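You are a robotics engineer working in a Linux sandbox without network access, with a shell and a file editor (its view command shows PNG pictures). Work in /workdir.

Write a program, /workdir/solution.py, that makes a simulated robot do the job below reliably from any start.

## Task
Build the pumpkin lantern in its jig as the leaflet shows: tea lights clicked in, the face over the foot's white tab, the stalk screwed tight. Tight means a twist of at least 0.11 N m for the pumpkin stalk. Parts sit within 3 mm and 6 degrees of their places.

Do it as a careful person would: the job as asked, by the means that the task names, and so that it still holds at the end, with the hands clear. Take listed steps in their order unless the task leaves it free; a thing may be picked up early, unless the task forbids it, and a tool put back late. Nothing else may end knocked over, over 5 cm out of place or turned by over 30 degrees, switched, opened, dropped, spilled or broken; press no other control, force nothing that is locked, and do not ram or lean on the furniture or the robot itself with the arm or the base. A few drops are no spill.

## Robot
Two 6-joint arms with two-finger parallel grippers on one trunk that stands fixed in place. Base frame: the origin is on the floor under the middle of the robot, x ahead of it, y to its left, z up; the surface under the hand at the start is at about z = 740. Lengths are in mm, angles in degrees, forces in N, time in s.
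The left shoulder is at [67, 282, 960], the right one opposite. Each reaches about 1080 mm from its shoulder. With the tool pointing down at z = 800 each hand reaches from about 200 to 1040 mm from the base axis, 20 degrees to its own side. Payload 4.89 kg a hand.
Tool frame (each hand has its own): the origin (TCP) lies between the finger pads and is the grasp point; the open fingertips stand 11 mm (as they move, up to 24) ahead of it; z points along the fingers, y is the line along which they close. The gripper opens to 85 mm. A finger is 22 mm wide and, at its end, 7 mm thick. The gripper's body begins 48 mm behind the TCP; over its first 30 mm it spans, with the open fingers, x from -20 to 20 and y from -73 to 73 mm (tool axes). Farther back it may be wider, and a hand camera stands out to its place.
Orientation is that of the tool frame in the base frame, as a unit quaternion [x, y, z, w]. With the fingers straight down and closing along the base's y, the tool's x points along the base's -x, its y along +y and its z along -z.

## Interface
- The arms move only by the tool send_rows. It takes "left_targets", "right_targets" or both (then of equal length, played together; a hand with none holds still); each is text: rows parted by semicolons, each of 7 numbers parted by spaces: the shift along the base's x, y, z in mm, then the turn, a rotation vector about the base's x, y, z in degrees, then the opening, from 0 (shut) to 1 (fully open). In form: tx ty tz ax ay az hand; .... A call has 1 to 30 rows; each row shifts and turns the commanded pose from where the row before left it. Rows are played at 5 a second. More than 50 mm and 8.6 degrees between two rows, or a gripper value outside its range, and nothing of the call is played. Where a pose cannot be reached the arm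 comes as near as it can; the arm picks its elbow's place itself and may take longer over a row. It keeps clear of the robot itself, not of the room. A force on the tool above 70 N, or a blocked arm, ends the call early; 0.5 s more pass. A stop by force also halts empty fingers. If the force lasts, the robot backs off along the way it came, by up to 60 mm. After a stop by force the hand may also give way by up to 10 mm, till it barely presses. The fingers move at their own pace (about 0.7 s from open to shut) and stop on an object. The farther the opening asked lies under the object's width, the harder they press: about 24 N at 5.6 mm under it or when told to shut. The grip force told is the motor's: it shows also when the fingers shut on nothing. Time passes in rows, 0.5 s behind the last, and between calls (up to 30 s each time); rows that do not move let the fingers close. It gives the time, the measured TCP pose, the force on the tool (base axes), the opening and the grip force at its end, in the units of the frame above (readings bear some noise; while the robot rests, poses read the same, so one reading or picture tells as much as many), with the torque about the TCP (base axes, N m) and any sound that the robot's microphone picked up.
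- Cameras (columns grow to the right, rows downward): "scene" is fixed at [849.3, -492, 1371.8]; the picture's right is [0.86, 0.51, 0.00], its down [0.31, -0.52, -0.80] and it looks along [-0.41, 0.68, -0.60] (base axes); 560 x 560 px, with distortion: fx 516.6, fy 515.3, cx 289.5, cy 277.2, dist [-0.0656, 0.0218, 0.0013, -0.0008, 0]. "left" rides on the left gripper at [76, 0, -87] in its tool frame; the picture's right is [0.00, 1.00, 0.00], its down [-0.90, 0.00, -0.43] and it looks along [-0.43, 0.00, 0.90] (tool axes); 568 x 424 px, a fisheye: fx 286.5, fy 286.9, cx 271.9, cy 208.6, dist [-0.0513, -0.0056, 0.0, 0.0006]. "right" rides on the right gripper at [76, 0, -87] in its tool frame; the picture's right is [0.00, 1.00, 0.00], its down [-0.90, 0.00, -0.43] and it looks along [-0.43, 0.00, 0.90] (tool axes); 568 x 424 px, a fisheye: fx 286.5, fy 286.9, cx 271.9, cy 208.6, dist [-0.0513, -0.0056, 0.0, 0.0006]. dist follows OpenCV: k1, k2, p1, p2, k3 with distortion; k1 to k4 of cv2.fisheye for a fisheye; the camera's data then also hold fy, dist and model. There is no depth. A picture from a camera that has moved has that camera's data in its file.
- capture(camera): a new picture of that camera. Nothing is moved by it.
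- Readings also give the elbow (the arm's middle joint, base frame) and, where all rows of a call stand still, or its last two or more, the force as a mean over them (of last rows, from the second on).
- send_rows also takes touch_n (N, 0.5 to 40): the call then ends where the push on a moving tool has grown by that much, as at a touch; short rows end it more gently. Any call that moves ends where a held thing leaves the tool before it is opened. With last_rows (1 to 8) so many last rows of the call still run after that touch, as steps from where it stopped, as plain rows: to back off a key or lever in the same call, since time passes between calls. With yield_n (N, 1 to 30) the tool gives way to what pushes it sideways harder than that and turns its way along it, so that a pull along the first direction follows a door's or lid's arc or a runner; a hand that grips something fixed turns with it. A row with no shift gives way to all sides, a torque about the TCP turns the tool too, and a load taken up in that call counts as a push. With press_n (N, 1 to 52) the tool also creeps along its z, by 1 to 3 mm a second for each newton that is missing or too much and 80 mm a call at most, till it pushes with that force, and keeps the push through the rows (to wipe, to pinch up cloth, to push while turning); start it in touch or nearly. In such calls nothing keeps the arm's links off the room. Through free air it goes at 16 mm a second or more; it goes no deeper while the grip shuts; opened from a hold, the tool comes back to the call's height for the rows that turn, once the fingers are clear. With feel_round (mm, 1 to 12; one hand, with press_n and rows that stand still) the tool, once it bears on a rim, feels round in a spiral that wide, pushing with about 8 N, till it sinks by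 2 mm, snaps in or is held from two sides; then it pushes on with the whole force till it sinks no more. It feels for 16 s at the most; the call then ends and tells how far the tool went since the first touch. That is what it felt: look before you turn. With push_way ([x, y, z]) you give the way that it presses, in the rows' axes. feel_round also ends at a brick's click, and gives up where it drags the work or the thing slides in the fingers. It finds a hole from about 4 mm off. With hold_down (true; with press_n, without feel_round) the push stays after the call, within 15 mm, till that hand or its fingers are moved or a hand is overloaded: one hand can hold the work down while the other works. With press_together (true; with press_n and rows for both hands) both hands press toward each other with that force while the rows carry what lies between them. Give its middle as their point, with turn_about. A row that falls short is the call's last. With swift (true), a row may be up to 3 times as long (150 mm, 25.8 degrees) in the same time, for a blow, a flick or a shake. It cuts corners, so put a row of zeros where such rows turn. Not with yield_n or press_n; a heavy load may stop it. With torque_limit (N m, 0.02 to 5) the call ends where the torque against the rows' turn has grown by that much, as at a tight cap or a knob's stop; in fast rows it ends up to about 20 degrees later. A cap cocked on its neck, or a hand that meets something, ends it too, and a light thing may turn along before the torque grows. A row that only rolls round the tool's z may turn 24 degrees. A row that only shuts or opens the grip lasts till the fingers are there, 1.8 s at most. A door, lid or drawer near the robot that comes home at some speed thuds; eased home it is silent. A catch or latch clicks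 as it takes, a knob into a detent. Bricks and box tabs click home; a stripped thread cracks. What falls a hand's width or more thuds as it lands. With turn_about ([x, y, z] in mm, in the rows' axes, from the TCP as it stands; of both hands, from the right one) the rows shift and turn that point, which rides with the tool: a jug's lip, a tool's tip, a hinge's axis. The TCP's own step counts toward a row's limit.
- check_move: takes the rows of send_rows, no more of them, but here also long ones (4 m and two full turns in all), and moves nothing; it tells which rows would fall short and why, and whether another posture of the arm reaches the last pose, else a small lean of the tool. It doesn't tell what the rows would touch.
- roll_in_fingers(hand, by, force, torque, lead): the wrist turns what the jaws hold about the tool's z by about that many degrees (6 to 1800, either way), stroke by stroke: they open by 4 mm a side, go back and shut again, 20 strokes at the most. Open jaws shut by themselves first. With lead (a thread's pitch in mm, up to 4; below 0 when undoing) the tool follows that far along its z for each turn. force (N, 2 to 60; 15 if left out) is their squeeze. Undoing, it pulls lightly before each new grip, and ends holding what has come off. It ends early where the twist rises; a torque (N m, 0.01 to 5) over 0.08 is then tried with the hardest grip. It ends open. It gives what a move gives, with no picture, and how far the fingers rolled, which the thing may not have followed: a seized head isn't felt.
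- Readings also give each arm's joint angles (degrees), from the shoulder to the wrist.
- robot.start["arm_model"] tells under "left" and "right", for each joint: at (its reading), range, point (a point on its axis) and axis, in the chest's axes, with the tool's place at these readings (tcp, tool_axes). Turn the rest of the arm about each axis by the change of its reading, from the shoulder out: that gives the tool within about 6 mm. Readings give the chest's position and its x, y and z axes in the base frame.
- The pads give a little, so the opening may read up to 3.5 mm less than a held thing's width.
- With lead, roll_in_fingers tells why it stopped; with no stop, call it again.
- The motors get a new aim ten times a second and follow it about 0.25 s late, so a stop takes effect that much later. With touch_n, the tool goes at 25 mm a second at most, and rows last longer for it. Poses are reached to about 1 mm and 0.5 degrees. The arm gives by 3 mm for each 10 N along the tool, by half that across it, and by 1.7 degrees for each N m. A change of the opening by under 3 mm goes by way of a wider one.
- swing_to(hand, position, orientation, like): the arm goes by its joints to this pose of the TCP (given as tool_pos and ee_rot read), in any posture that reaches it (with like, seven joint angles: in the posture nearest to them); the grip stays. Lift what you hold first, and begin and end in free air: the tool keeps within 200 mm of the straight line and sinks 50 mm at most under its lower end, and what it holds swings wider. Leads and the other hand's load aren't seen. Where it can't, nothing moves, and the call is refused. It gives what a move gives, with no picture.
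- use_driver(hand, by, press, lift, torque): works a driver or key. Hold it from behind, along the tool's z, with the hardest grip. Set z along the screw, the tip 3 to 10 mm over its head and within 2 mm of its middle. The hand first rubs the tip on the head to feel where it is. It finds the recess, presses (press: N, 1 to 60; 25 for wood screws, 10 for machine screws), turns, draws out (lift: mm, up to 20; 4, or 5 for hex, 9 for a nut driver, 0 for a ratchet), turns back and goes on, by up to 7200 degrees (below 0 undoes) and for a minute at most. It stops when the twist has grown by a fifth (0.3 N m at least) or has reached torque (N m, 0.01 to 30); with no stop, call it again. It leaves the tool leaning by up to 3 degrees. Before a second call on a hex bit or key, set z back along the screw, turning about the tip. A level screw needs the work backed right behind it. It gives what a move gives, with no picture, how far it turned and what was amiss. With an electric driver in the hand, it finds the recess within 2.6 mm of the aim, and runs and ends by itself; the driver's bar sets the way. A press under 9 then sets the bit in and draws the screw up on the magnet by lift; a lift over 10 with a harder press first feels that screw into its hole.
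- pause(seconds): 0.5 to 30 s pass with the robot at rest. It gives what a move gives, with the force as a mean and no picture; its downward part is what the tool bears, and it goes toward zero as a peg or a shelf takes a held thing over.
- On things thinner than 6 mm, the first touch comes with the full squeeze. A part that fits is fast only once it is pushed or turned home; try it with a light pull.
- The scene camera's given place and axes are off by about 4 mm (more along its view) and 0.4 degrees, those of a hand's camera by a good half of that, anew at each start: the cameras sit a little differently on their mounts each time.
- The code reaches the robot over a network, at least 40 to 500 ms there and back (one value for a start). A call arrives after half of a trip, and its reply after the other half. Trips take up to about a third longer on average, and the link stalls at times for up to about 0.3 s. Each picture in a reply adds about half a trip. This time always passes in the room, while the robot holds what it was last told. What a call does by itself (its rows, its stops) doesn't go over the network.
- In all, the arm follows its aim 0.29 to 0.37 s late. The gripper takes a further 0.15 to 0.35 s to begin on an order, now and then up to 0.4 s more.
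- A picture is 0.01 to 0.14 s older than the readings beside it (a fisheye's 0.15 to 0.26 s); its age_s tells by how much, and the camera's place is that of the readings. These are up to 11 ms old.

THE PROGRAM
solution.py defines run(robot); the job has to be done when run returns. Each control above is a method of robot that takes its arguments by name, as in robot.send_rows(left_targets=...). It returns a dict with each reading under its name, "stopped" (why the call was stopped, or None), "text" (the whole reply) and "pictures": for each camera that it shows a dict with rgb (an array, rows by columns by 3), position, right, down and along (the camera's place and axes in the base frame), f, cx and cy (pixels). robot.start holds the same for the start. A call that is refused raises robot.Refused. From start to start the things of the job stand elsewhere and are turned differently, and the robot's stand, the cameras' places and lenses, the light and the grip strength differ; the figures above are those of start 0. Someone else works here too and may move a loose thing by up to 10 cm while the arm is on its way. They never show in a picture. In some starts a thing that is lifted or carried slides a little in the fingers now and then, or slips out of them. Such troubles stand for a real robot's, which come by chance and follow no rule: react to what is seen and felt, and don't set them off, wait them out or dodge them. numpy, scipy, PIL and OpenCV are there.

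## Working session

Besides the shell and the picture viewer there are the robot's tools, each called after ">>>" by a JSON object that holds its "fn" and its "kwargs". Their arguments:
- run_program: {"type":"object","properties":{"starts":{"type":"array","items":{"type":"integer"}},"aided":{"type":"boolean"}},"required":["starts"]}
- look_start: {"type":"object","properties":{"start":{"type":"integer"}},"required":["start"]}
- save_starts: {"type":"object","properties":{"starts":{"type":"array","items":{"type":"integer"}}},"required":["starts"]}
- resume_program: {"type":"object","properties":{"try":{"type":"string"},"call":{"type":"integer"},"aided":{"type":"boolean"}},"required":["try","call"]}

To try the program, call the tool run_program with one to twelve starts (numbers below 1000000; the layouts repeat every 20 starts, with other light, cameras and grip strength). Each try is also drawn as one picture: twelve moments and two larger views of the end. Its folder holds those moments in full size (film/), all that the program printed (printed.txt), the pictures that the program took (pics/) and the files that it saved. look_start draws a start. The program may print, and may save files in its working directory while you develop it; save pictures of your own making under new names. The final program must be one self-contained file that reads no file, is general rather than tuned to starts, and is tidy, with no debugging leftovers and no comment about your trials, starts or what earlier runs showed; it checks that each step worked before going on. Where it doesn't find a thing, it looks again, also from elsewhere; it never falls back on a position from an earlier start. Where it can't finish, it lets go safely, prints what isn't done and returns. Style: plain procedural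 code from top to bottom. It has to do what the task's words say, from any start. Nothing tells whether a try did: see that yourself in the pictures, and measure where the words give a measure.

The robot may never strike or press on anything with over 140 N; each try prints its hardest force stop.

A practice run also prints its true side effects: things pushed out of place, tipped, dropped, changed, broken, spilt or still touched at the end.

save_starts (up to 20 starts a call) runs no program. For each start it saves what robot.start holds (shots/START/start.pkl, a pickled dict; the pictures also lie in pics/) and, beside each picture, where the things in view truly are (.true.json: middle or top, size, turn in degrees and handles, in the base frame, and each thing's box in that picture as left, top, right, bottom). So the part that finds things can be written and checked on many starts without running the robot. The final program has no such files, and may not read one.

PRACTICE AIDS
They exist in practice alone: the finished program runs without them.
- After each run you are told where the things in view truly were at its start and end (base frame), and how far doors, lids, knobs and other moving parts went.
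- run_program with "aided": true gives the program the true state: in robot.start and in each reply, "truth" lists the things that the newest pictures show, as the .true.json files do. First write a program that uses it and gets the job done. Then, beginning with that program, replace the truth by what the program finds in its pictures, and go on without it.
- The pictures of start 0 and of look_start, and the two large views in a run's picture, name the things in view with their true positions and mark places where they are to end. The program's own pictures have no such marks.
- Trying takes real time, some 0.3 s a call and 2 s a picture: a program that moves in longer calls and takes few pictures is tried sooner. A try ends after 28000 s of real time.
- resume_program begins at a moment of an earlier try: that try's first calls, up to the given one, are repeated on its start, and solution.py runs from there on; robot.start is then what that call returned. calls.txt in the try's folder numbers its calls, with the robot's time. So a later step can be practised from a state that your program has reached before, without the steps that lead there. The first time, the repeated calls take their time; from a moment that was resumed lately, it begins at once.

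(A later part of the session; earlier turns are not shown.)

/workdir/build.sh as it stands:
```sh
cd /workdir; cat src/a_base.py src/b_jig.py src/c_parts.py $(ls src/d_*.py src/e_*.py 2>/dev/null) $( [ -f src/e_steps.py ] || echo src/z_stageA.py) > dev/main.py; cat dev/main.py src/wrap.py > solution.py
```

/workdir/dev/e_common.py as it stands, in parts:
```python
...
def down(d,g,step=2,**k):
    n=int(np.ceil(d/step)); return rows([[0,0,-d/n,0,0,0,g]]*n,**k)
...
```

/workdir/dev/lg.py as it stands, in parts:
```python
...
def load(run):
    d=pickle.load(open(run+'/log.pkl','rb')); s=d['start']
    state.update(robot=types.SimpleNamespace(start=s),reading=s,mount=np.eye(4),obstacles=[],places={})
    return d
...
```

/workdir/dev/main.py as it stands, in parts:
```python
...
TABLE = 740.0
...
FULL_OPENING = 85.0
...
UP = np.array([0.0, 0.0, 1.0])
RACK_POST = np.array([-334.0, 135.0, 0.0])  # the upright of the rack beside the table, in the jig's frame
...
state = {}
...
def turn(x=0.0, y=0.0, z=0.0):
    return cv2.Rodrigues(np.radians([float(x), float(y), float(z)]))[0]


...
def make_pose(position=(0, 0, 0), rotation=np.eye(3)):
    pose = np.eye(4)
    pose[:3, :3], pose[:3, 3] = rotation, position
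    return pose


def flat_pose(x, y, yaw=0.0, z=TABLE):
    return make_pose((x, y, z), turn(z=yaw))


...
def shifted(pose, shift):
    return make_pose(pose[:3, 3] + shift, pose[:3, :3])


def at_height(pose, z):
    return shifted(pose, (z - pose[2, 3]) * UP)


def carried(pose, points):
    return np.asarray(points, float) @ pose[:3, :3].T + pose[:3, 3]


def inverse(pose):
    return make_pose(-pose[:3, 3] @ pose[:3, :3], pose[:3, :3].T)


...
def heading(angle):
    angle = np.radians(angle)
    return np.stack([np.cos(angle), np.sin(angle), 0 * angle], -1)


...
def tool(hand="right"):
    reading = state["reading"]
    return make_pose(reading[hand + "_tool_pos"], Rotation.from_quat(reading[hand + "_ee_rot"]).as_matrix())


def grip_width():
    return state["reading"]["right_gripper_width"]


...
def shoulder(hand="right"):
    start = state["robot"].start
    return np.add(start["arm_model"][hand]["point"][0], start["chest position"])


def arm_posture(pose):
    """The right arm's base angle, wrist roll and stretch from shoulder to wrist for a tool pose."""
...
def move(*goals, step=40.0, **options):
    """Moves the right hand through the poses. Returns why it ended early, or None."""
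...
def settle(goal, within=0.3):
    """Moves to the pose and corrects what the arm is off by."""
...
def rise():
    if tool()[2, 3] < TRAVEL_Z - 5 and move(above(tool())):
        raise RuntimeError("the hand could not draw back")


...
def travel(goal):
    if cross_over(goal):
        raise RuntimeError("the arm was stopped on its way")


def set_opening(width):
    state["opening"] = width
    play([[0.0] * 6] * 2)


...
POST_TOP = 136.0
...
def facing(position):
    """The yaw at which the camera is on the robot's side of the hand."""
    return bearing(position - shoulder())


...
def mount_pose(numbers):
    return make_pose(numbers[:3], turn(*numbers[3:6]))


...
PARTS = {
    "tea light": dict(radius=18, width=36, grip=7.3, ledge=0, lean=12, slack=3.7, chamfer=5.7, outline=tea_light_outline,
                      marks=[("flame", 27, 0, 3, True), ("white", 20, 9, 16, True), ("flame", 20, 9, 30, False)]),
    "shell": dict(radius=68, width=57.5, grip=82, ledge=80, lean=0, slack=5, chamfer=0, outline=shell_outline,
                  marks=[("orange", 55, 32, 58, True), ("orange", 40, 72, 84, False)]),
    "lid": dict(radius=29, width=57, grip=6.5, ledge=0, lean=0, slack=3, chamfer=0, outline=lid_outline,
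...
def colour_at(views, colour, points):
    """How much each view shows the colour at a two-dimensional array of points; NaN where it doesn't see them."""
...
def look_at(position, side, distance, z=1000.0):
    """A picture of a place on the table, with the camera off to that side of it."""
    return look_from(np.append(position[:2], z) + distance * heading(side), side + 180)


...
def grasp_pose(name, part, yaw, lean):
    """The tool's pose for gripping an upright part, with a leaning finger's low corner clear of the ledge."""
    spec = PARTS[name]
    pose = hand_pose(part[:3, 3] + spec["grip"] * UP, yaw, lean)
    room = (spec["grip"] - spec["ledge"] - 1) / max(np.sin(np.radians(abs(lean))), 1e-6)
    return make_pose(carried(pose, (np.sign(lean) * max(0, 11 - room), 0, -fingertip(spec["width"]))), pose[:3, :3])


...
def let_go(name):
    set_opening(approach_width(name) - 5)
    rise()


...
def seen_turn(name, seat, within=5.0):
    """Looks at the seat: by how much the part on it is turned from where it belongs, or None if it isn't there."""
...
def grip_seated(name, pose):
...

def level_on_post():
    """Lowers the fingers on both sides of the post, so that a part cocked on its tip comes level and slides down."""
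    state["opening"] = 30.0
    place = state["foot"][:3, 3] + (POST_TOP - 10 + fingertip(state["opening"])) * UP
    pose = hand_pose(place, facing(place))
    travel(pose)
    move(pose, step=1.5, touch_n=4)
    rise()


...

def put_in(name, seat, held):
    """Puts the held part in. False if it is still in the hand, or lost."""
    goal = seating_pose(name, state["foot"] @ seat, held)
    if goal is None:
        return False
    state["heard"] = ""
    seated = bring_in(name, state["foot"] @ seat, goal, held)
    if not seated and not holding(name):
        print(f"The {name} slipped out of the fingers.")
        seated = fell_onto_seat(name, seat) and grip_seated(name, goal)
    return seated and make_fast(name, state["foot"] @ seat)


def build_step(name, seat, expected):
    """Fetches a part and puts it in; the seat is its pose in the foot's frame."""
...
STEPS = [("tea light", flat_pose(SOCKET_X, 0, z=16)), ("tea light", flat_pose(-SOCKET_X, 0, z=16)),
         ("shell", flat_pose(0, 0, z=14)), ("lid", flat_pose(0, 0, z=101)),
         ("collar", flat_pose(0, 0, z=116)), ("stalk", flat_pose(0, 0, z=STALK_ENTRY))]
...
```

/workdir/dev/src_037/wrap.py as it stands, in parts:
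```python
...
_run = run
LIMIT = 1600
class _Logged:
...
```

>>> {"fn": "run_program", "kwargs": {"starts": [1,231], "aided": true}}

```text
start 1: the program ran to its end; ended at 1607 s after 869 calls; force stops 0; side effects: none; picture: runs/041_start1/film.png
truly, at the start (base frame, mm): pumpkin shell middle [409.0, 108.0, 786.0], turned 122.0 degrees; pumpkin lid middle [478.0, -59.0, 748.0], turned -101.0 degrees; leaf collar middle [564.0, -105.0, 744.0], turned 42.0 degrees; tea light middle [608.0, -191.0, 759.0], turned 172.0 degrees; tea light middle [659.0, -116.0, 759.0], turned 86.0 degrees; pumpkin stalk middle [760.0, -270.0, 756.0], turned -14.0 degrees; ball of twine middle [554.0, 302.0, 776.0], turned -49.0 degrees; lantern foot middle [624.0, 37.0, 811.0], turned -45.0 degrees; ball of twine middle [343.0, 598.0, 1067.0], turned -85.0 degrees
truly, at the end (base frame, mm): pumpkin shell middle [633.0, 45.0, 800.0], turned -47.0 degrees; pumpkin lid middle [633.0, 45.0, 848.0], turned -71.0 degrees; leaf collar middle [633.0, 48.0, 860.0], turned 99.0 degrees; tea light middle [650.0, 28.0, 775.0], turned 114.0 degrees; tea light middle [615.0, 63.0, 775.0], turned 91.0 degrees; pumpkin stalk middle [760.0, -270.0, 756.0], turned -14.0 degrees; lantern foot middle [624.0, 36.0, 811.0], turned -45.0 degrees; leaflet middle [845.0, 187.0, 873.0], turned -40.0 degrees; ball of twine middle [554.0, 302.0, 776.0], turned -49.0 degrees
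The lantern is built.
wall 2069 cpu 67 sim 1607 calls 869 pics 123

start 231: the program ran to its end; ended at 1064 s after 624 calls; force stops 0; side effects: none; picture: runs/041_start231/film.png
truly, at the start (base frame, mm): pumpkin shell middle [392.0, 195.0, 786.0], turned 25.0 degrees; pumpkin lid middle [367.0, -106.0, 748.0], turned 144.0 degrees; leaf collar middle [270.0, -52.0, 744.0], turned -88.0 degrees; tea light middle [582.0, 67.0, 759.0], turned -168.0 degrees; tea light middle [290.0, -175.0, 759.0], turned 86.0 degrees; pumpkin stalk middle [396.0, -195.0, 756.0], turned -120.0 degrees; ball of twine middle [542.0, 229.0, 776.0], turned -80.0 degrees; lantern foot middle [467.0, 35.0, 811.0], turned -90.0 degrees; door gable middle [510.0, -390.0, 811.0], turned -90.0 degrees; leaflet middle [721.0, -45.0, 873.0], turned -90.0 degrees; house side middle [435.0, -390.0, 779.0], turned -90.0 degrees; slotted block middle [435.0, -390.0, 748.0], turned -90.0 degrees; ghost middle [360.0, -390.0, 778.0], turned -90.0 degrees
truly, at the end (base frame, mm): pumpkin shell middle [481.0, 36.0, 800.0], turned -90.0 degrees; pumpkin lid middle [481.0, 36.0, 848.0], turned 119.0 degrees; leaf collar middle [486.0, 38.0, 876.0], turned 110.0 degrees; tea light middle [480.0, 10.0, 775.0], turned 110.0 degrees; tea light middle [480.0, 60.0, 775.0], turned 27.0 degrees; pumpkin stalk middle [396.0, -195.0, 756.0], turned -120.0 degrees; lantern foot middle [467.0, 35.0, 811.0], turned -90.0 degrees; leaflet middle [721.0, -45.0, 873.0], turned -90.0 degrees; door gable middle [510.0, -390.0, 811.0], turned -90.0 degrees; ball of twine middle [542.0, 229.0, 776.0], turned -80.0 degrees; house side middle [435.0, -390.0, 779.0], turned -90.0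 degrees; ghost middle [360.0, -390.0, 778.0], turned -90.0 degrees; slotted block middle [435.0, -390.0, 748.0], turned -90.0 degrees
Stopped: the collar was not found standing on the table. Not done: collar, stalk.
wall 1427 cpu 63 sim 1064 calls 624 pics 101
```

```bash
cd /workdir; for d in $(ls -d runs/* | tail -2); do echo $d; cat $d/out.txt; done
```

```text
runs/041_start1
mount [1.37, 2.33, -2.98, -0.1, 0.16, -0.03, 632.04, 45.46, -45.01, 0.25, 0.07, 0.09] 0.94
   cand tea light [ 607.2 -192.1] 0 0.73 0.84 1.0
   cand tea light [ 657.8 -117. ] 0 0.64 0.82 1.0
   cand shell [408.2 107.5] 0 1.0 0.69 0.86
   cand lid [477.  -59.4] 0 0.99 0.94 1.0
   cand collar [ 561.1 -107.6] -30 0.91 0.97 1.0
   cand stalk [ 758.8 -270.1] 0 1.0 0.96 1.0
   cand stalk [ 847.  -351.7] 0 0.87 0.46 0.37
tea light t 60.2
   cand tea light [ 608.1 -190.9] 0 0.67 0.63 0.79
   grasp tea light cost 0.87 yaw 13 direct True
   hover [ 608.39 -191.32] 0.63
   gripped [-0.34 -0.06 -0.07] 0.71 w 35.9 [-2.270e+00 -1.000e-02  3.018e+01]
   hold -0.0 -0.1 0.91 w 35.9
   lower [0. 0.] off [ 0.16 -0.03  4.7 ] 
   nudge off [0.26 0.27 1.8 ] 
   click 11.8 snap
   home snap
   foot [632.13  45.32 -45.02] 0.85
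   sits tea light [-0.2   0.48] 0.81 turned 0.0 colour 0.94
tea light t 161.8
   cand tea light [ 658.7 -116. ] 0 0.7 0.67 0.82
   grasp tea light cost 0.66 yaw 127 direct True
   hover [ 658.13 -116.07] 0.9
   gripped [-0.44  0.13 -0.09] 0.94 w 35.8 [-2.11  0.17 29.81]
   hold 0.0 0.5 0.93 w 35.8
   lower [0. 0.] off [0.24 0.27 4.7 ] 
   nudge off [0.34 0.47 2.1 ] 
   click 11.6 snap
   home snap
   foot [632.53  45.13 -44.99] 0.77
   sits tea light [-0.15  0.75] 0.81 turned 0.0 colour 0.97
shell t 234.2
   cand shell [408.6 107.9] 0 0.99 0.82 0.77
   face 123.5 0.79
   grasp shell cost 0.73 yaw 137 direct True
   hover [408.16 107.76] 0.99
   gripped [-0.18  0.4   0.  ] 1.0 w 56.9 [  0.55   0.44 101.8 ]
   hold 0.0 0.1 0.62 w 56.9
   lower [0. 0.] off [-0.1  -0.54  9.1 ] 
   lower [0.9 0. ] off [1.6  0.06 9.  ] 
   hold -0.0 -0.1 0.98 w 56.9
   lower [0.5 0.8] off [0.4  0.66 0.  ] 
   home 
   foot [632.74  45.   -45.25] 0.96
   sits shell [-0.8   1.41] 1.0 turned -1.2 colour 0.85
lid t 318.1
   cand lid [477.4 -59.4] 0 0.51 0.97 0.98
   grasp lid cost 0.28 yaw -9 direct True
   hover [478.23 -59.27] 1.0
   gripped [-0.96  0.01  0.  ] 0.98 w 58.1 [-1.17 -0.1  26.6 ]
   hold -0.0 -0.1 0.88 w 58.1
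   lower [0. 0.] off [ 0.81 -0.1  22.3 ] 
   lower [0.9 0. ] off [ 1.01  0.3  -0.3 ] 
   home 
   foot [632.35  44.97 -45.  ] 1.0
   sits lid [0.28 0.87] 0.63 turned 0.0 colour 0.94
  DROP lid off 0.9 up 36.3
   foot [632.72  44.76 -44.98] 1.0
   sits lid [0.11 1.31] 0.58 turned 0.0 colour 0.95
   foot [632.21  45.01 -44.81] 0.96
   sits lid [0.47 1.39] 0.58 turned 0.0 colour 0.95
   home 
   foot [632.11  44.85 -45.05] 1.0
   sits lid [0.33 1.09] 0.62 turned 0.0 colour 0.95
  seated True ([1, 0, 108], 0)
  DROP lid off 1.1 up 42.1
   foot [632.32  44.63 -45.03] 1.0
   sits lid [-0.13  0.82] 0.7 turned 0.0 colour 0.95
   foot [632.32  44.95 -44.86] 1.0
   sits lid [-0.09  0.86] 0.63 turned 0.0 colour 0.95
   home 
   foot [632.37  44.71 -45.11] 1.0
   sits lid [-0.08  0.56] 0.66 turned 0.0 colour 0.95
  seated True ([0, 0, 108], 0)
  DROP lid off 2.8 up 36.3
   foot [632.32  45.06 -44.71] 1.0
   sits lid [0.43 0.8 ] 0.67 turned 0.0 colour 0.95
   foot [632.17  44.92 -44.86] 0.98
   sits lid [0.37 0.89] 0.58 turned 0.0 colour 0.95
   home 
   foot [632.25  44.77 -44.7 ] 1.0
   sits lid [0.68 0.98] 0.62 turned 0.0 colour 0.95
  seated True ([1, 0, 108], 0)
  DROP lid off 1.5 up 40.6
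   foot [632.32  44.91 -45.07] 1.0
   sits lid [0.01 0.65] 0.67 turned 0.0 colour 0.95
   foot [632.56  44.86 -45.16] 1.0
   sits lid [0.04 0.86] 0.58 turned 0.0 colour 0.95
   home 
   foot [632.38  44.89 -44.98] 1.0
   sits lid [0.65 1.03] 0.57 turned 0.0 colour 0.95
  seated True ([1, 0, 108], 0)
  DROP lid off 1.3 up 46.6
   foot [632.24  44.58 -44.93] 1.0
   sits lid [-0.24  1.  ] 0.69 turned 0.0 colour 0.95
   foot [632.23  44.76 -44.91] 1.0
   sits lid [-0.06  1.35] 0.57 turned 0.0 colour 0.95
   home 
   foot [632.61  44.94 -45.15] 1.0
   sits lid [-0.23  0.99] 0.66 turned 0.0 colour 0.95
  seated True ([0, 0, 108], 0)
collar t 683.5
   cand collar [ 561.4 -107.3] -30 0.87 1.0 0.74
   grasp collar cost 0.45 yaw -58 direct True
   hover [ 561.89 -107.74] 0.75
   gripped [-0.18 -0.1   0.  ] 0.67 w 21.6 [-0.15 -0.1  28.7 ]
   hold -1.7 0.5 0.71 w 21.6
   lower [0. 0.] off [-0.06  0.15 18.  ] 
   lower [0.9 0. ] off [ 1.04  0.45 -0.1 ] 
   home 
   foot [632.31  45.03 -44.8 ] 0.92
   sits collar [-0.05  0.45] 0.97 turned -0.4 colour 0.73
  DROP collar off 1.7 up 26.0
   foot [632.41  45.02 -45.15] 0.87
   sits collar [-0.22  0.41] 0.92 turned 7.7 colour 0.75
   foot [632.31  45.2  -44.9 ] 0.87
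   sits collar [-0.06  0.39] 0.93 turned 7.5 colour 0.74
   home 
   foot [632.3   44.83 -44.89] 0.87
   sits collar [0.35 0.15] 0.98 turned 7.7 colour 0.75
   foot [632.69  45.15 -45.01] 0.9
   sits collar [0.16 0.97] 0.9 turned -0.1 colour 0.74
  seated True ([0, 3, 120], 0)
  DROP collar off 2.2 up 21.4
   foot [632.28  45.13 -45.19] 0.83
   sits collar [-0.15  1.28] 0.91 turned 7.0 colour 0.75
   foot [632.11  45.1  -44.92] 0.88
   sits collar [0.17 1.04] 0.93 turned 6.3 colour 0.75
   home 
   foot [632.28  44.91 -44.87] 0.85
   sits collar [-0.45  0.77] 0.92 turned 6.5 colour 0.75
   foot [631.59  44.91 -44.78] 0.81
   sits collar [-0.69  0.61] 0.91 turned -0.2 colour 0.74
  seated True ([-1, 3, 120], 0)
  DROP collar off 2.1 up 26.8
   foot [632.47  44.88 -44.78] 0.87
   sits collar [0.2  0.71] 0.94 turned 6.3 colour 0.75
   foot [632.49  44.87 -44.82] 0.87
   sits collar [0.16 0.74] 0.96 turned 6.4 colour 0.76
   home 
   foot [631.98  44.98 -44.91] 0.83
   sits collar [-0.45  1.01] 0.92 turned 6.4 colour 0.75
   foot [632.52  46.05 -45.12] 0.87
   sits collar [-0.36  0.96] 0.93 turned -2.3 colour 0.75
  seated True ([-1, 3, 120], 0)
  DROP collar off 1.3 up 23.8
   foot [632.21  45.01 -44.94] 0.87
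   sits collar [0.81 0.5 ] 0.94 turned 9.4 colour 0.74
   foot [632.28  44.63 -44.95] 0.83
   sits collar [0.71 0.73] 0.96 turned 9.5 colour 0.75
   home 
   foot [632.48  44.67 -45.06] 0.83
   sits collar [0.43 0.87] 0.97 turned 9.0 colour 0.74
   foot [632.26  44.81 -44.84] 0.88
   sits collar [0.69 0.65] 0.94 turned -0.3 colour 0.74
  seated True ([1, 2, 120], 0)
  DROP collar off 1.9 up 27.6
   foot [632.5   44.99 -45.1 ] 0.85
   sits collar [0.19 0.79] 0.9 turned 5.7 colour 0.75
   foot [632.58  44.74 -44.99] 0.87
   sits collar [0.21 0.58] 0.94 turned 5.5 colour 0.75
   home 
   foot [632.42  44.89 -45.13] 0.85
   sits collar [0.31 0.69] 0.89 turned 5.4 colour 0.74
   foot [632.31  44.69 -44.83] 0.9
   sits collar [0.01 0.34] 0.97 turned -0.1 colour 0.74
  seated True ([0, 2, 120], 0)
  DROP collar off 1.9 up 23.6
   foot [632.55  44.79 -44.77] 0.87
   sits collar [0.22 1.46] 0.85 turned 5.5 colour 0.75
   foot [632.5   44.67 -45.16] 0.87
   sits collar [-0.06  1.28] 0.92 turned 5.8 colour 0.75
   home 
   foot [632.32  44.93 -45.04] 0.83
   sits collar [0.38 1.2 ] 0.93 turned 5.5 colour 0.74
   foot [632.53  44.65 -45.24] 0.83
   sits collar [0.38 1.09] 0.93 turned 0.6 colour 0.74
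  seated True ([0, 3, 120], 0)
  DROP collar off 1.4 up 27.9
   foot [632.32  45.11 -44.97] 0.85
   sits collar [0.08 1.18] 0.93 turned 6.9 colour 0.76
   foot [632.62  45.03 -45.29] 0.83
   sits collar [-0.14  1.32] 0.92 turned 7.2 colour 0.75
   home 
   foot [632.15  44.65 -45.07] 0.87
   sits collar [0.36 0.49] 0.92 turned 6.5 colour 0.75
   foot [632.48  44.83 -45.07] 0.87
   sits collar [0.4  0.55] 0.9 turned 0.2 colour 0.74
  seated True ([1, 2, 120], 0)
  DROP collar off 1.7 up 25.4
   foot [632.63  45.06 -45.05] 0.87
   sits collar [-0.54  1.44] 0.94 turned 7.9 colour 0.76
   foot [632.44  45.02 -44.85] 0.83
   sits collar [-0.46  1.64] 0.91 turned 7.5 colour 0.76
   home 
   foot [632.5   45.02 -44.97] 0.87
   sits collar [0.48 0.28] 0.93 turned 7.5 colour 0.75
   foot [632.62  44.69 -45.16] 0.87
   sits collar [0.5 0.6] 0.9 turned 0.4 colour 0.74
  seated True ([0, 2, 120], 0)
  DROP collar off 1.6 up 29.0
   foot [632.67  44.95 -44.83] 0.81
   sits collar [-0.34  1.8 ] 0.92 turned 7.2 colour 0.76
   foot [632.63  44.96 -44.95] 0.87
   sits collar [-0.51  1.26] 0.9 turned 7.1 colour 0.75
   home 
   foot [632.53  44.55 -45.18] 0.85
   sits collar [0.04 0.95] 0.96 turned 7.3 colour 0.74
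   foot [632.71  45.1  -45.24] 0.87
   sits collar [-0.06  0.97] 0.93 turned -0.7 colour 0.74
  seated True ([0, 3, 120], 0)
  DROP collar off 1.1 up 27.7
   foot [632.53  44.81 -45.07] 0.94
   sits collar [0.16 1.59] 0.92 turned 11.8 colour 0.75
   foot [632.53  44.59 -45.02] 0.88
   sits collar [0.11 1.86] 0.91 turned 11.5 colour 0.75
   home 
   foot [632.7   44.78 -45.03] 0.83
   sits collar [0.41 1.7 ] 0.89 turned 11.8 colour 0.76
   foot [632.76  44.82 -45.12] 0.83
   sits collar [0.7  1.25] 0.93 turned -0.2 colour 0.75
  seated True ([0, 3, 120], 0)
The lantern is built.
runs/041_start231
mount [-0.22, 2.0, 1.04, -0.27, 0.24, -0.16, 480.06, 35.32, -89.99, 0.26, -0.18, 0.08] 0.94
   cand tea light [582.7  67.4] 0 0.82 0.89 0.72
   cand tea light [ 290.3 -174.6] 0 0.81 0.87 1.0
   cand shell [392.1 196. ] 0 1.0 0.8 0.95
   cand lid [ 366.8 -106.4] 0 0.87 0.98 1.0
   cand collar [269.8 -49.7] -16 0.92 0.97 1.0
   cand stalk [ 396.2 -194.4] 0 1.0 1.0 1.0
   cand stalk [ 352.5 -395.5] 0 0.89 0.45 0.4
tea light t 56.9
   cand tea light [582.5  67. ] 0 0.74 0.8 0.71
   grasp tea light cost 0.69 yaw -7 direct True
   hover [582.66  67.2 ] 0.85
   gripped [-0.01 -0.04 -0.  ] 0.78 w 36.2 [-1.64  0.12 30.52]
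   hold -0.0 0.1 0.88 w 36.2
   lower [0. 0.] off [-0.22  0.44  1.6 ] 
   click 12.0 snap
   home snap
   foot [479.72  35.06 -90.07] 0.85
   sits tea light [-0.29  0.19] 0.84 turned 0.0 colour 0.98
tea light t 148.5
   cand tea light [ 290.7 -174.3] 0 0.89 0.73 0.83
   grasp tea light cost 1.23 yaw 147 direct True
   hover [ 290.06 -174.3 ] 0.86
   gripped [ 0.18 -0.06  0.04] 0.88 w 35.5 [-0.77  0.09 30.28]
   hold -0.0 -0.4 0.9 w 35.5
   lower [0. 0.] off [-0.22  0.22  2.1 ] 
   click 12.0 snap
   home snap
   foot [480.7   34.77 -90.15] 0.83
   sits tea light [-0.49  0.25] 0.81 turned 0.0 colour 0.98
shell t 222.0
   cand shell [392.4 195.6] 0 1.0 0.98 0.91
   face 24.5 0.9
   grasp shell cost 0.01 yaw 62 direct True
   hover [392.28 195.54] 0.99
   gripped [-0.4  0.  -0. ] 0.71 w 57.2 [ -0.9   -0.38 102.1 ]
   hold -0.0 -0.5 0.69 w 57.2
   lower [0. 0.] off [-0.51  1.3   0.2 ] 
   home 
   foot [480.25  35.13 -90.35] 0.94
   sits shell [-1.02  1.36] 1.0 turned 0.4 colour 0.83
lid t 280.1
   cand lid [ 367.3 -106.6] 0 0.99 0.98 0.87
   grasp lid cost 0.24 yaw 56 direct True
   hover [ 367.28 -105.97] 0.99
   gripped [-0.59 -0.16  0.  ] 0.94 w 58.2 [-1.22 -0.16 25.7 ]
   hold -0.0 -0.3 0.94 w 58.2
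   lower [0. 0.] off [-0.63  0.3   0.2 ] 
   home 
   foot [479.59  35.3  -89.81] 1.0
   sits lid [0.11 0.31] 0.73 turned 0.0 colour 0.94
  DROP lid off 1.8 up 42.6
   foot [479.43  35.34 -89.96] 1.0
   sits lid [-0.07  0.5 ] 0.65 turned 0.0 colour 0.94
   foot [479.49  35.13 -90.01] 1.0
   sits lid [-0.13  0.99] 0.67 turned 0.0 colour 0.94
   home 
   foot [479.51  34.9  -90.11] 1.0
   sits lid [0.85 1.44] 0.63 turned 0.0 colour 0.95
  seated True ([0, -1, 108], 0)
  DROP lid off 1.6 up 46.2
   foot [479.83  34.72 -89.87] 1.0
   sits lid [0.07 0.99] 0.69 turned 0.0 colour 0.94
   foot [479.72  34.84 -90.21] 1.0
   sits lid [-0.1   1.07] 0.66 turned 0.0 colour 0.94
   home 
   foot [479.62  34.93 -90.1 ] 1.0
   sits lid [-0.22  0.7 ] 0.75 turned 0.0 colour 0.94
  seated True ([-1, 0, 108], 0)
  DROP lid off 1.8 up 46.3
   foot [479.29  34.85 -89.75] 1.0
   sits lid [0.63 1.43] 0.6 turned 0.0 colour 0.94
   foot [479.57  34.88 -89.89] 1.0
   sits lid [0.66 1.3 ] 0.62 turned 0.0 colour 0.94
   home 
   foot [479.22  35.05 -89.88] 0.96
   sits lid [0.29 1.23] 0.7 turned 0.0 colour 0.94
  seated True ([0, 0, 108], 0)
  DROP lid off 1.2 up 45.0
   foot [479.62  35.13 -90.11] 1.0
   sits lid [-0.34  1.19] 0.67 turned 0.0 colour 0.94
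   foot [479.72  35.31 -90.  ] 1.0
   sits lid [-0.23  1.14] 0.64 turned 0.0 colour 0.95
   home 
   foot [479.28  34.7  -89.87] 0.96
   sits lid [-0.16  1.9 ] 0.63 turned 0.0 colour 0.94
  seated True ([1, 0, 108], 0)
  DROP lid off 2.5 up 46.4
   foot [479.88  35.08 -90.03] 1.0
   sits lid [-0.26  0.84] 0.67 turned 0.0 colour 0.94
   foot [479.9   35.04 -89.87] 1.0
   sits lid [-0.08  0.7 ] 0.68 turned 0.0 colour 0.94
   home 
   foot [479.64  35.32 -90.09] 1.0
   sits lid [0.29 1.01] 0.67 turned 0.0 colour 0.94
  seated True ([0, 0, 108], 0)
collar t 624.1
   cand collar [270.3 -49.6] -16 0.83 1.0 0.98
   grasp collar cost 0.95 yaw -170 direct True
   hover [269.41 -49.43] 0.71
   gripped [-0.47 -0.09 -0.  ] 0.62 w 21.5 [-0.5  -0.03 28.  ]
   hold -0.8 0.2 0.5 w 21.5
   lower [0. 0.] off [-0.17 -0.38 17.9 ] 
   lower [0.9 0. ] off [ 0.73  0.32 -0.1 ] 
   home 
   foot [479.89  34.71 -89.86] 0.9
   sits collar [-0.55  1.29] 0.83 turned 0.0 colour 0.75
  DROP collar off 1.5 up 27.7
   foot [479.5   35.06 -89.86] 0.9
   sits collar [-0.11  1.15] 0.8 turned -6.8 colour 0.75
   foot [479.96  35.15 -90.05] 0.92
   sits collar [-0.2   1.16] 0.75 turned -6.6 colour 0.75
   home 
   foot [479.82  34.91 -89.91] 0.96
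   sits collar [0.18 1.31] 0.82 turned -6.8 colour 0.75
   foot [480.32  35.35 -90.01] 0.92
   sits collar [-0.79  1.01] 0.92 turned -0.5 colour 0.74
  seated True ([-1, 3, 120], 0)
  DROP collar off 1.0 up 22.6
   foot [480.39  35.38 -90.13] 0.9
   sits collar [-0.42  1.27] 0.83 turned -6.6 colour 0.76
   foot [480.39  35.65 -90.22] 0.98
   sits collar [-0.3   1.11] 0.81 turned -6.4 colour 0.75
   home 
   foot [480.81  35.37 -90.12] 0.96
   sits collar [-0.6   0.15] 0.91 turned -6.3 colour 0.75
   foot [480.14  35.27 -89.97] 0.88
   sits collar [-0.45  0.47] 0.96 turned -0.3 colour 0.74
  seated True ([-2, 3, 120], 0)
  DROP collar off 2.7 up 31.4
   foot [480.07  35.32 -90.1 ] 0.98
   sits collar [0.29 0.84] 0.81 turned -7.8 colour 0.75
   foot [480.22  35.01 -90.14] 0.92
   sits collar [-0.06  1.02] 0.78 turned -7.8 colour 0.75
   home 
   foot [480.19  35.32 -90.2 ] 0.98
   sits collar [-0.2   0.22] 0.83 turned -7.5 colour 0.75
   foot [480.1   35.24 -90.16] 0.94
   sits collar [-0.27  0.21] 0.8 turned -0.3 colour 0.74
  seated True ([-2, 3, 120], 0)
  DROP collar off 2.5 up 25.4
   foot [480.27  35.03 -90.25] 0.92
   sits collar [-0.6   1.21] 0.78 turned -6.1 colour 0.75
   foot [480.31  35.41 -90.  ] 0.94
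   sits collar [-0.53  1.03] 0.8 turned -6.3 colour 0.75
   home 
   foot [479.77  35.2  -90.16] 0.96
   sits collar [-0.42  1.22] 0.87 turned -6.2 colour 0.75
   foot [480.37  35.08 -90.21] 0.9
   sits collar [-0.53  1.49] 0.84 turned 0.2 colour 0.75
  seated True ([0, 3, 120], 0)
  DROP collar off 2.9 up 23.7
   foot [480.25  34.47 -90.36] 0.69
   sits collar [-1.59  1.34] 0.26 turned 12.6 colour 0.29
  cocked? ([4, 7, 136], 39)
  pressed to 944.0 ([6, 4, 136], 47)
   foot [480.24  35.06 -90.12] 0.81
   sits collar [-0.15  3.08] 0.36 turned 3.3 colour 0.14
  not on seat ([6, 3, 136], 47)
collar t 1031.4
Stopped: the collar was not found standing on the table. Not done: collar, stalk.
```

```bash
cd /workdir && d=runs/041_start231; python3 - <<'E'
import pickle,numpy as np
from PIL import Image
L=pickle.load(open('runs/041_start231/log.pkl','rb'))['log']
for e in L[-16:]: print(e['n'],e['tag'],e['pic']['rgb'].shape)
sel=[e for e in L[-16:]][:10]
o=Image.new('RGB',(568*4,424*2))
k=0
for e in L[-16:]:
    if e['pic']['rgb'].shape[0]==424 and k<8:
        o.paste(Image.fromarray(e['pic']['rgb']),(568*(k%4),424*(k//4))); k+=1
o.resize((1700,635)).save('dev/v231.png')
E
grep -n -A1 "touch_n': 4" $d/moves.txt | tail -4 | cut -c1-260
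```

```text
572 build_step/run/run (424, 568, 3)
589 look_from/look_at/inspect (424, 568, 3)
590 level_on_post/fell_onto_seat/build_step (560, 560, 3)
591 level_on_post/fell_onto_seat/build_step (424, 568, 3)
596 level_on_post/fell_onto_seat/build_step (560, 560, 3)
597 level_on_post/fell_onto_seat/build_step (424, 568, 3)
600 look_from/look_at/inspect (424, 568, 3)
601 build_step/run/run (560, 560, 3)
602 build_step/run/run (424, 568, 3)
605 look_from/look_beside/survey (424, 568, 3)
608 look_from/survey/locate (424, 568, 3)
611 look_from/survey/locate (424, 568, 3)
614 look_from/survey/locate (424, 568, 3)
617 look_from/survey/locate (424, 568, 3)
620 look_from/survey/locate (424, 568, 3)
623 look_from/survey/locate (424, 568, 3)
1007:593 send_rows {'right_targets': (30, '0.013 -0.011 -1.499 -0.002 -0.011 0.001 0.353'), 'touch_n': 4} 
1008-    t 1025.2 [479.5, 34.6, 902.6] F [1.0, -0.6, 2.9] T [0.02, 0.0, -0.02] w 30.0 0.2 q7 -12.4  
1009:594 send_rows {'right_targets': (8, '0.013 -0.011 -1.499 -0.002 -0.011 0.001 0.353'), 'touch_n': 4} 
1010-    t 1026.4 [479.7, 34.6, 901.8] F [0.0, 0.7, 0.3] T [-0.03, 0.0, 0.0] w 30.0 0.2 q7 -12.4 stopped in row 3 (right hand): the force on the tool changed by as much as was asked; the commanded pose now lies on the row's line, as far along as the tool got {
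```

View /workdir/dev/v231.png

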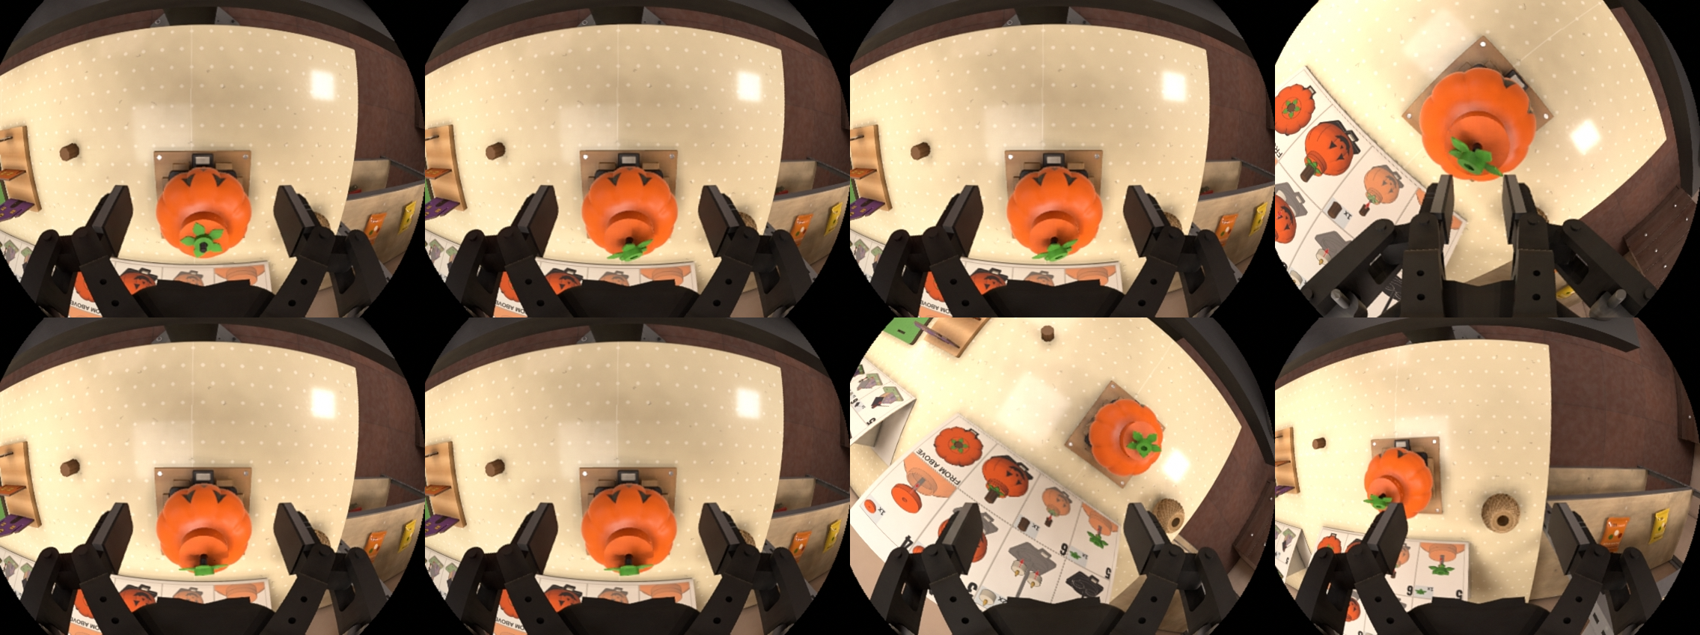

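```bash
cd /workdir && python3 - <<'E'
p='src/e_steps.py'
s=open(p).read()
a=s.index('def level_on_post():'); b=s.index('def put_in(name, seat, held):')
new='''def cocked_side():
    """The bearing of the low side of a collar that hangs cocked on the post's tip, or None if none does."""
    tip = state["foot"][:3, 3] + (POST_TOP - 2) * UP
    views = [look_at(tip, facing(tip) + 180 + side, 90) for side in (-65, 0, 65)]
    disc = np.array([radius * heading(np.arange(0, 360, 10.0)) for radius in (8, 12, 16, 20)])
    sides = np.arange(0, 360, 10)
    poses = [make_pose(tip + 3 * heading(side), turn(z=side) @ turn(y=42)) for side in sides]
    shares = [np.nan_to_num(colour_at(views, "green", carried(pose, disc))).mean() for pose in poses]
    print("   cocked", sides[np.argmax(shares)], np.round(shares[::3], 2))  # DEV
    return sides[np.argmax(shares)] if max(shares) > 0.5 else None


def free_cocked_collar(low_side):
    """Strokes the raised leaves level with one finger and centres the hub, so that the collar slides down the post."""
    on_tip = at_height(state["foot"], TABLE + POST_TOP)
    poses = [grasp_pose("collar", on_tip, low_side + side, 0) for side in (90, -90)]
    pose = min(poses, key=lambda pose: abs(arm_posture(pose)[1]))
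    start = shifted(pose, 9 * heading(low_side) + 20 * UP)
    state["opening"] = PARTS["collar"]["width"] + 7
    travel(start)
    if settle(start) and not move(pose, step=0.8, touch_n=4) and settle(pose):
        set_opening(PARTS["collar"]["width"] - 3)
        print("   centred w", grip_width())  # DEV
    let_go("collar")


def fell_onto_seat(name, seat):
    """Whether a part that has slipped lies on its seat; a collar that has caught on the post is helped down."""
    for _ in range(4):
        if seen_turn(name, seat, within=8.0) is not None:
            return True
        low_side = cocked_side() if name == "collar" else None
        if low_side is None:
            break
        free_cocked_collar(low_side)
    return False


'''
s=s[:a]+new+s[b:]
open(p,'w').write(s)
E
grep -n "arm_model\|def run" -A3 dev/x_flip.py | head -30
cat > dev/x_cock2.py <<'E'


def _truth(name):
    q = state["robot"].capture(camera="right").get("truth")
    for x in (q.get("things", []) if isinstance(q, dict) else list(q or [])):
        if name in x.get("name", ""):
            return np.round(np.array(x["centre"], float) - state["foot"][:3, 3]).astype(int).tolist(), x["tilt"], x["yaw"]

_fc = free_cocked_collar
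def free_cocked_collar(low_side):
    print("  X before", _truth("collar"), "low side", low_side)
    _fc(low_side)
    print("  X after", _truth("collar"))

def shoulder(hand="right"):
    return np.array(_SH[hand])
_SH = SHOULDERS

def run(robot):
    state.update(robot=robot, reading=robot.start, opening=FULL_OPENING, heard="", load=None, places={}, survey=[])
    state.update(foot=flat_pose(480.2, 35.0, -90.1), mount=mount_pose([-0.22, 2.0, 1.04, -0.27, 0.24, -0.16]))
    state.update(aim=tool()[:3, 3], obstacles=[(carried(state["foot"], RACK_POST), 60)])
    name, seat = STEPS[4]
    rng = np.random.default_rng(SEED)
    for trial in range(TRIALS):
        if not fell_onto_seat(name, seat):
            print("  X not on seat", _truth(name))
            build_step(name, seat, None)
        else:
            print("  X on seat", _truth(name))
        if trial == TRIALS - 1: break
        goal = grasp_pose(name, state["foot"] @ seat, facing(state["foot"][:3, 3]), 0)
        for again in range(6):
            if not grip_seated(name, goal):
                print("  X no grip"); return
            up, off, way = 20 + rng.uniform(1, 4), rng.uniform(2.8, 3.6), rng.uniform(0, 360)
            move(shifted(goal, up * UP), step=3)
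            settle(shifted(goal, up * UP + off * heading(way)))
            set_opening(PARTS[name]["width"] + 6); rise()
            t = _truth(name)
            print("  X DROP off %.1f up %.1f way %.0f" % (off, up, way), t)
            if t is None or t[0][2] != 120 or t[1] > 3: break
E
python3 - <<'E'
import pickle,numpy as np
s=pickle.load(open('/workdir/runs/041_start231/log.pkl','rb'))['start']
sh={h:np.add(s['arm_model'][h]['point'][0],s['chest position']).tolist() for h in ('left','right')}
p='/workdir/dev/x_cock2.py'
t=open(p).read().replace('SHOULDERS',repr(sh)); open(p,'w').write(t); print(sh)
E
sh build.sh; cat dev/main.py dev/x_cock2.py src/wrap.py | sed 's/^LIMIT = 1600/LIMIT = 4000/; s/SEED/1/; s/TRIALS/4/' > solution.py; python3 -c "import ast;ast.parse(open('solution.py').read())"
```

```text
21:def run(robot):
22-    state.update(robot=robot, reading=robot.start, opening=FULL_OPENING, mount=np.eye(4), heard="", load=None, places={})
23-    state.update(aim=tool()[:3, 3], obstacles=[(tool("left")[:3, 3], 200)])
24-    try:
{'left': [59.9, 420.0, 959.9], 'right': [59.9, -420.0, 959.9]}
```

>>> {"fn": "resume_program", "kwargs": {"try": "041_start231", "call": 589, "aided": true}}

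```text
start 231: the program ran to its end; ended at 1136 s after 82 calls; force stops 0; side effects: lantern lid on the floor; picture: runs/042_start231/film.png
truly, at the start (base frame, mm): pumpkin shell middle [392.0, 195.0, 786.0], turned 25.0 degrees; pumpkin lid middle [367.0, -106.0, 748.0], turned 144.0 degrees; leaf collar middle [270.0, -52.0, 744.0], turned -88.0 degrees; tea light middle [582.0, 67.0, 759.0], turned -168.0 degrees; tea light middle [290.0, -175.0, 759.0], turned 86.0 degrees; pumpkin stalk middle [396.0, -195.0, 756.0], turned -120.0 degrees; ball of twine middle [542.0, 229.0, 776.0], turned -80.0 degrees; lantern foot middle [467.0, 35.0, 811.0], turned -90.0 degrees; door gable middle [510.0, -390.0, 811.0], turned -90.0 degrees; leaflet middle [721.0, -45.0, 873.0], turned -90.0 degrees; house side middle [435.0, -390.0, 779.0], turned -90.0 degrees; slotted block middle [435.0, -390.0, 748.0], turned -90.0 degrees; ghost middle [360.0, -390.0, 778.0], turned -90.0 degrees
truly, at the end (base frame, mm): pumpkin shell middle [491.0, 27.0, 807.0], turned -90.0 degrees; pumpkin lid middle [416.0, 510.0, 7.0], turned 117.0 degrees; leaf collar middle [478.0, 33.0, 861.0], turned -163.0 degrees; tea light middle [480.0, 10.0, 775.0], turned 111.0 degrees; tea light middle [480.0, 59.0, 775.0], turned 30.0 degrees; pumpkin stalk middle [396.0, -195.0, 756.0], turned -120.0 degrees; lantern foot middle [467.0, 35.0, 811.0], turned -90.0 degrees; ball of twine middle [542.0, 229.0, 776.0], turned -80.0 degrees; leaflet middle [721.0, -45.0, 873.0], turned -90.0 degrees
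RuntimeError('the collar does not sit right')
wall 180 cpu 7 sim 1136 calls 82 pics 20
```

```bash
cd /workdir; for d in $(ls -d runs/* | tail -1); do echo $d; grep -v "foot \[\|sits" $d/out.txt; done
```

```text
runs/042_start231
   cocked 0 [0. 0. 0. 0. 0. 0. 0. 0. 0. 0. 0. 0.]
  X not on seat ([-207, -87, 4], 0, -64.0)
collar t 1028.1
   cand collar [271.7 -51.5] 8 0.92 0.97 1.0
   grasp collar cost 3.1 yaw 170 direct True
   hover [271.31 -51.35] 0.67
   gripped [-0.13 -0.15  0.  ] 0.65 w 22.1 [-0.3  -0.22 27.8 ]
   hold 0.3 -0.5 0.58 w 22.1
   lower [0. 0.] off [-0.05  0.88 17.9 ] 
   lower [0.9 0. ] off [ 1.65  0.78 18.2 ] 
   hold -0.1 -0.5 0.56 w 22.1
   lower [0.5 0.8] off [0.45 1.48 1.1 ] 
   home 
   build_step:1334 < run:1405 < run:1451
RuntimeError('the collar does not sit right')
```

```bash
cd /workdir && grep capture runs/038_start231/calls.txt | tail -9; cat dev/main.py dev/x_cock2.py src/wrap.py | sed 's/^LIMIT = 1600/LIMIT = 4000/; s/SEED/1/; s/TRIALS/6/' > solution.py
```

```text
181 354.9 s capture
184 362.1 s capture
200 388.6 s capture
203 392.8 s capture
206 397.1 s capture
210 409.5 s capture
217 418.5 s capture
220 424.6 s capture
256 601.6 s capture
```

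>>> {"fn": "resume_program", "kwargs": {"try": "038_start231", "call": 200, "aided": true}}

```text
start 231: the program ran to its end; ended at 1148 s after 518 calls; force stops 0; side effects: none; picture: runs/043_start231/film.png
truly, at the start (base frame, mm): pumpkin shell middle [392.0, 195.0, 786.0], turned 25.0 degrees; pumpkin lid middle [367.0, -106.0, 748.0], turned 144.0 degrees; leaf collar middle [270.0, -52.0, 744.0], turned -88.0 degrees; tea light middle [582.0, 67.0, 759.0], turned -168.0 degrees; tea light middle [290.0, -175.0, 759.0], turned 86.0 degrees; pumpkin stalk middle [396.0, -195.0, 756.0], turned -120.0 degrees; ball of twine middle [542.0, 229.0, 776.0], turned -80.0 degrees; lantern foot middle [467.0, 35.0, 811.0], turned -90.0 degrees; door gable middle [510.0, -390.0, 811.0], turned -90.0 degrees; leaflet middle [721.0, -45.0, 873.0], turned -90.0 degrees; house side middle [435.0, -390.0, 779.0], turned -90.0 degrees; slotted block middle [435.0, -390.0, 748.0], turned -90.0 degrees; ghost middle [360.0, -390.0, 778.0], turned -90.0 degrees
truly, at the end (base frame, mm): pumpkin shell middle [479.0, 36.0, 800.0], turned -90.0 degrees; pumpkin lid middle [479.0, 36.0, 848.0], turned 122.0 degrees; leaf collar middle [478.0, 37.0, 860.0], turned 118.0 degrees; tea light middle [480.0, 60.0, 775.0], turned -70.0 degrees; tea light middle [480.0, 11.0, 775.0], turned -80.0 degrees; pumpkin stalk middle [396.0, -195.0, 756.0], turned -120.0 degrees; lantern foot middle [467.0, 35.0, 811.0], turned -90.0 degrees; ball of twine middle [542.0, 229.0, 776.0], turned -80.0 degrees; leaflet middle [721.0, -45.0, 873.0], turned -90.0 degrees
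The collar lies upside down; turning it over. | The collar is not where it was; looking around.
wall 1015 cpu 14 sim 1148 calls 518 pics 71
```

```bash
cd /workdir; for d in $(ls -d runs/* | tail -1); do echo $d; grep -v "foot \[\|sits" $d/out.txt; done
```

```text
runs/043_start231
  X on seat ([-2, 3, 120], 0, 124.0)
  X DROP off 3.6 up 22.5 way 52 ([0, 3, 120], 0, 119.0)
  X DROP off 3.0 up 23.8 way 152 ([-1, 2, 120], 0, 120.0)
  X DROP off 3.1 up 23.5 way 198 ([0, 2, 120], 0, 113.0)
  X DROP off 3.4 up 21.1 way 194 ([0, 3, 120], 0, 107.0)
  X DROP off 3.4 up 22.0 way 109 ([-1, 3, 120], 0, 115.0)
  X DROP off 2.9 up 22.4 way 145 ([-1, 2, 120], 0, 123.0)
  X on seat ([-1, 2, 120], 0, 123.0)
  X DROP off 3.0 up 21.6 way 270 ([-2, 0, 136], 38, 137.0)
   cocked 70 [0.75 0.76 0.8  0.79 0.76 0.74 0.7  0.68 0.67 0.69 0.69 0.74]
  X before ([-2, 3, 136], 38, 137.0) low side 70
   centred w 19.2
  X after ([-1, 5, 120], 0, 130.0)
  X on seat ([-1, 3, 120], 0, 130.0)
  X DROP off 3.2 up 21.8 way 353 ([-2, 3, 120], 0, 124.0)
  X DROP off 3.4 up 23.9 way 195 ([-5, -2, 136], 47, 129.0)
   cocked 240 [0.65 0.65 0.67 0.63 0.66 0.67 0.68 0.7  0.71 0.7  0.69 0.69]
  X before ([-5, -4, 136], 47, 129.0) low side 240
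  X after ([-7, -7, 136], 45, 129.0)
   cocked 240 [0.57 0.55 0.54 0.56 0.6  0.64 0.63 0.64 0.65 0.64 0.65 0.62]
  X before ([-8, -6, 136], 45, 129.0) low side 240
   centred w 18.8
  X after ([-138, -109, 4], 180, 153.0)
   cocked 0 [0. 0. 0. 0. 0. 0. 0. 0. 0. 0. 0. 0.]
  X not on seat ([-138, -109, 4], 180, 153.0)
collar t 735.8
   cand collar [344.1 -75.3] 10 0.94 0.59 1.0
   cand upturned collar [344.7 -75.2] 10 0.94 0.87 1.0
The collar lies upside down; turning it over.
   grasp upturned collar cost 0.0 yaw 46 direct True
   hover [345.33 -75.24] 0.85
   gripped [-2.08 -0.73  2.  ] 0.55 w 53.1 [ 3.96 -0.55 29.87]
collar t 817.7
   cand collar [278.2  -4.6] 3 0.81 1.0 0.98
The collar is not where it was; looking around.
   cand collar [278.2  -4.7] 3 0.81 1.0 1.0
   grasp collar cost 0.38 yaw 82 direct True
   hover [278.32  -4.24] 0.65
   gripped [-0.37 -0.1   0.  ] 0.57 w 22.1 [ 0.55 -0.15 28.2 ]
   hold 2.6 0.2 0.59 w 22.1
   lower [0. 0.] off [0.23 0.89 0.2 ] 
   home 
  X DROP off 2.9 up 21.8 way 349 ([-1, 2, 120], 0, 122.0)
  X DROP off 2.9 up 22.5 way 224 ([-1, 3, 120], 0, 117.0)
  X DROP off 3.3 up 23.3 way 330 ([-1, 3, 120], 0, 121.0)
  X DROP off 3.2 up 21.1 way 165 ([-1, 3, 120], 0, 125.0)
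  X DROP off 3.3 up 21.2 way 307 ([0, 2, 120], 0, 117.0)
  X DROP off 3.0 up 22.8 way 302 ([-1, 3, 120], 0, 118.0)
  X on seat ([-1, 3, 120], 0, 118.0)
  X DROP off 3.2 up 22.5 way 271 ([0, 2, 120], 0, 120.0)
  X DROP off 3.5 up 21.4 way 246 ([0, 3, 120], 0, 119.0)
  X DROP off 3.0 up 23.4 way 289 ([-1, 3, 120], 0, 122.0)
  X DROP off 2.9 up 21.6 way 308 ([-1, 2, 120], 0, 122.0)
  X DROP off 3.5 up 23.6 way 170 ([-1, 3, 120], 0, 120.0)
  X DROP off 2.8 up 21.8 way 232 ([-1, 2, 120], 0, 118.0)
  X on seat ([-2, 2, 120], 0, 118.0)
```

```bash
cd /workdir && grep -A1 "touch_n': 4" runs/043_start231/moves.txt | grep -A1 "(2[5-9], " | cut -c1-200; python3 - <<'E'
p='/workdir/dev/x_cock2.py'
s=open(p).read()
a=s.index('        goal = grasp_pose(name, state["foot"] @ seat, facing')
s=s[:a]+'''        for again in range(4):
            yaw = facing(state["foot"][:3, 3]) + rng.uniform(-90, 90)
            goal = grasp_pose(name, state["foot"] @ seat, yaw, 0)
            if not grip_seated(name, goal):
                print("  X no grip"); return
            held = inverse(tool()) @ state["foot"] @ seat
            move(shifted(goal, 32 * UP), step=3)
            way = yaw + rng.choice([0, 180])
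            axis = heading(way + 90)
            part = make_pose(state["foot"][:3, 3] + 2.5 * heading(way) + 140 * UP, turn(*(axis * 27)) @ state["foot"][:3, :3])
            pose = part @ inverse(held)
            move(shifted(pose, 8 * UP)); settle(pose)
            move(shifted(pose, -6 * UP), step=0.5, touch_n=1.5)
            set_opening(PARTS[name]["width"] + 8)
            move(make_pose(carried(tool(), (0, 0, -40)), tool()[:3, :3]))
            travel(goal)
            t = _truth(name)
            print("  X STAGED way %.0f" % (way % 360), t)
            if t is None or t[0][2] != 120 or t[1] > 3: break
'''
open(p,'w').write(s)
E
cat dev/main.py dev/x_cock2.py src/wrap.py | sed 's/^LIMIT = 1600/LIMIT = 4000/; s/SEED/2/; s/TRIALS/8/' > solution.py
```

```text
142 send_rows {'right_targets': (29, '-0.108 -0.283 -0.738 -0.010 0.014 0.010 0.341'), 'touch_n': 4} 
    t 588.5 [478.8, 31.7, 905.1] F [-0.6, -0.4, -0.3] T [0.03, 0.0, 0.0] w 29.0 0.1 q7 54.6  
--
204 send_rows {'right_targets': (29, '0.156 0.261 -0.729 0.004 -0.001 0.001 0.341'), 'touch_n': 4} 
    t 677.2 [480.1, 36.7, 906.4] F [-0.3, -0.3, 1.0] T [-0.01, 0.01, 0.02] w 29.4 0.6 q7 65.0 stopped in row 29 (right hand): the force on the tool changed by as much as was asked; the commanded pose 
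--
227 send_rows {'right_targets': (29, '0.155 0.278 -0.710 0.003 -0.005 -0.003 0.341'), 'touch_n': 4} 
    t 712.3 [481.4, 35.2, 903.9] F [0.1, 0.5, -0.5] T [0.0, -0.02, 0.01] w 28.5 0.0 q7 65.1  
```

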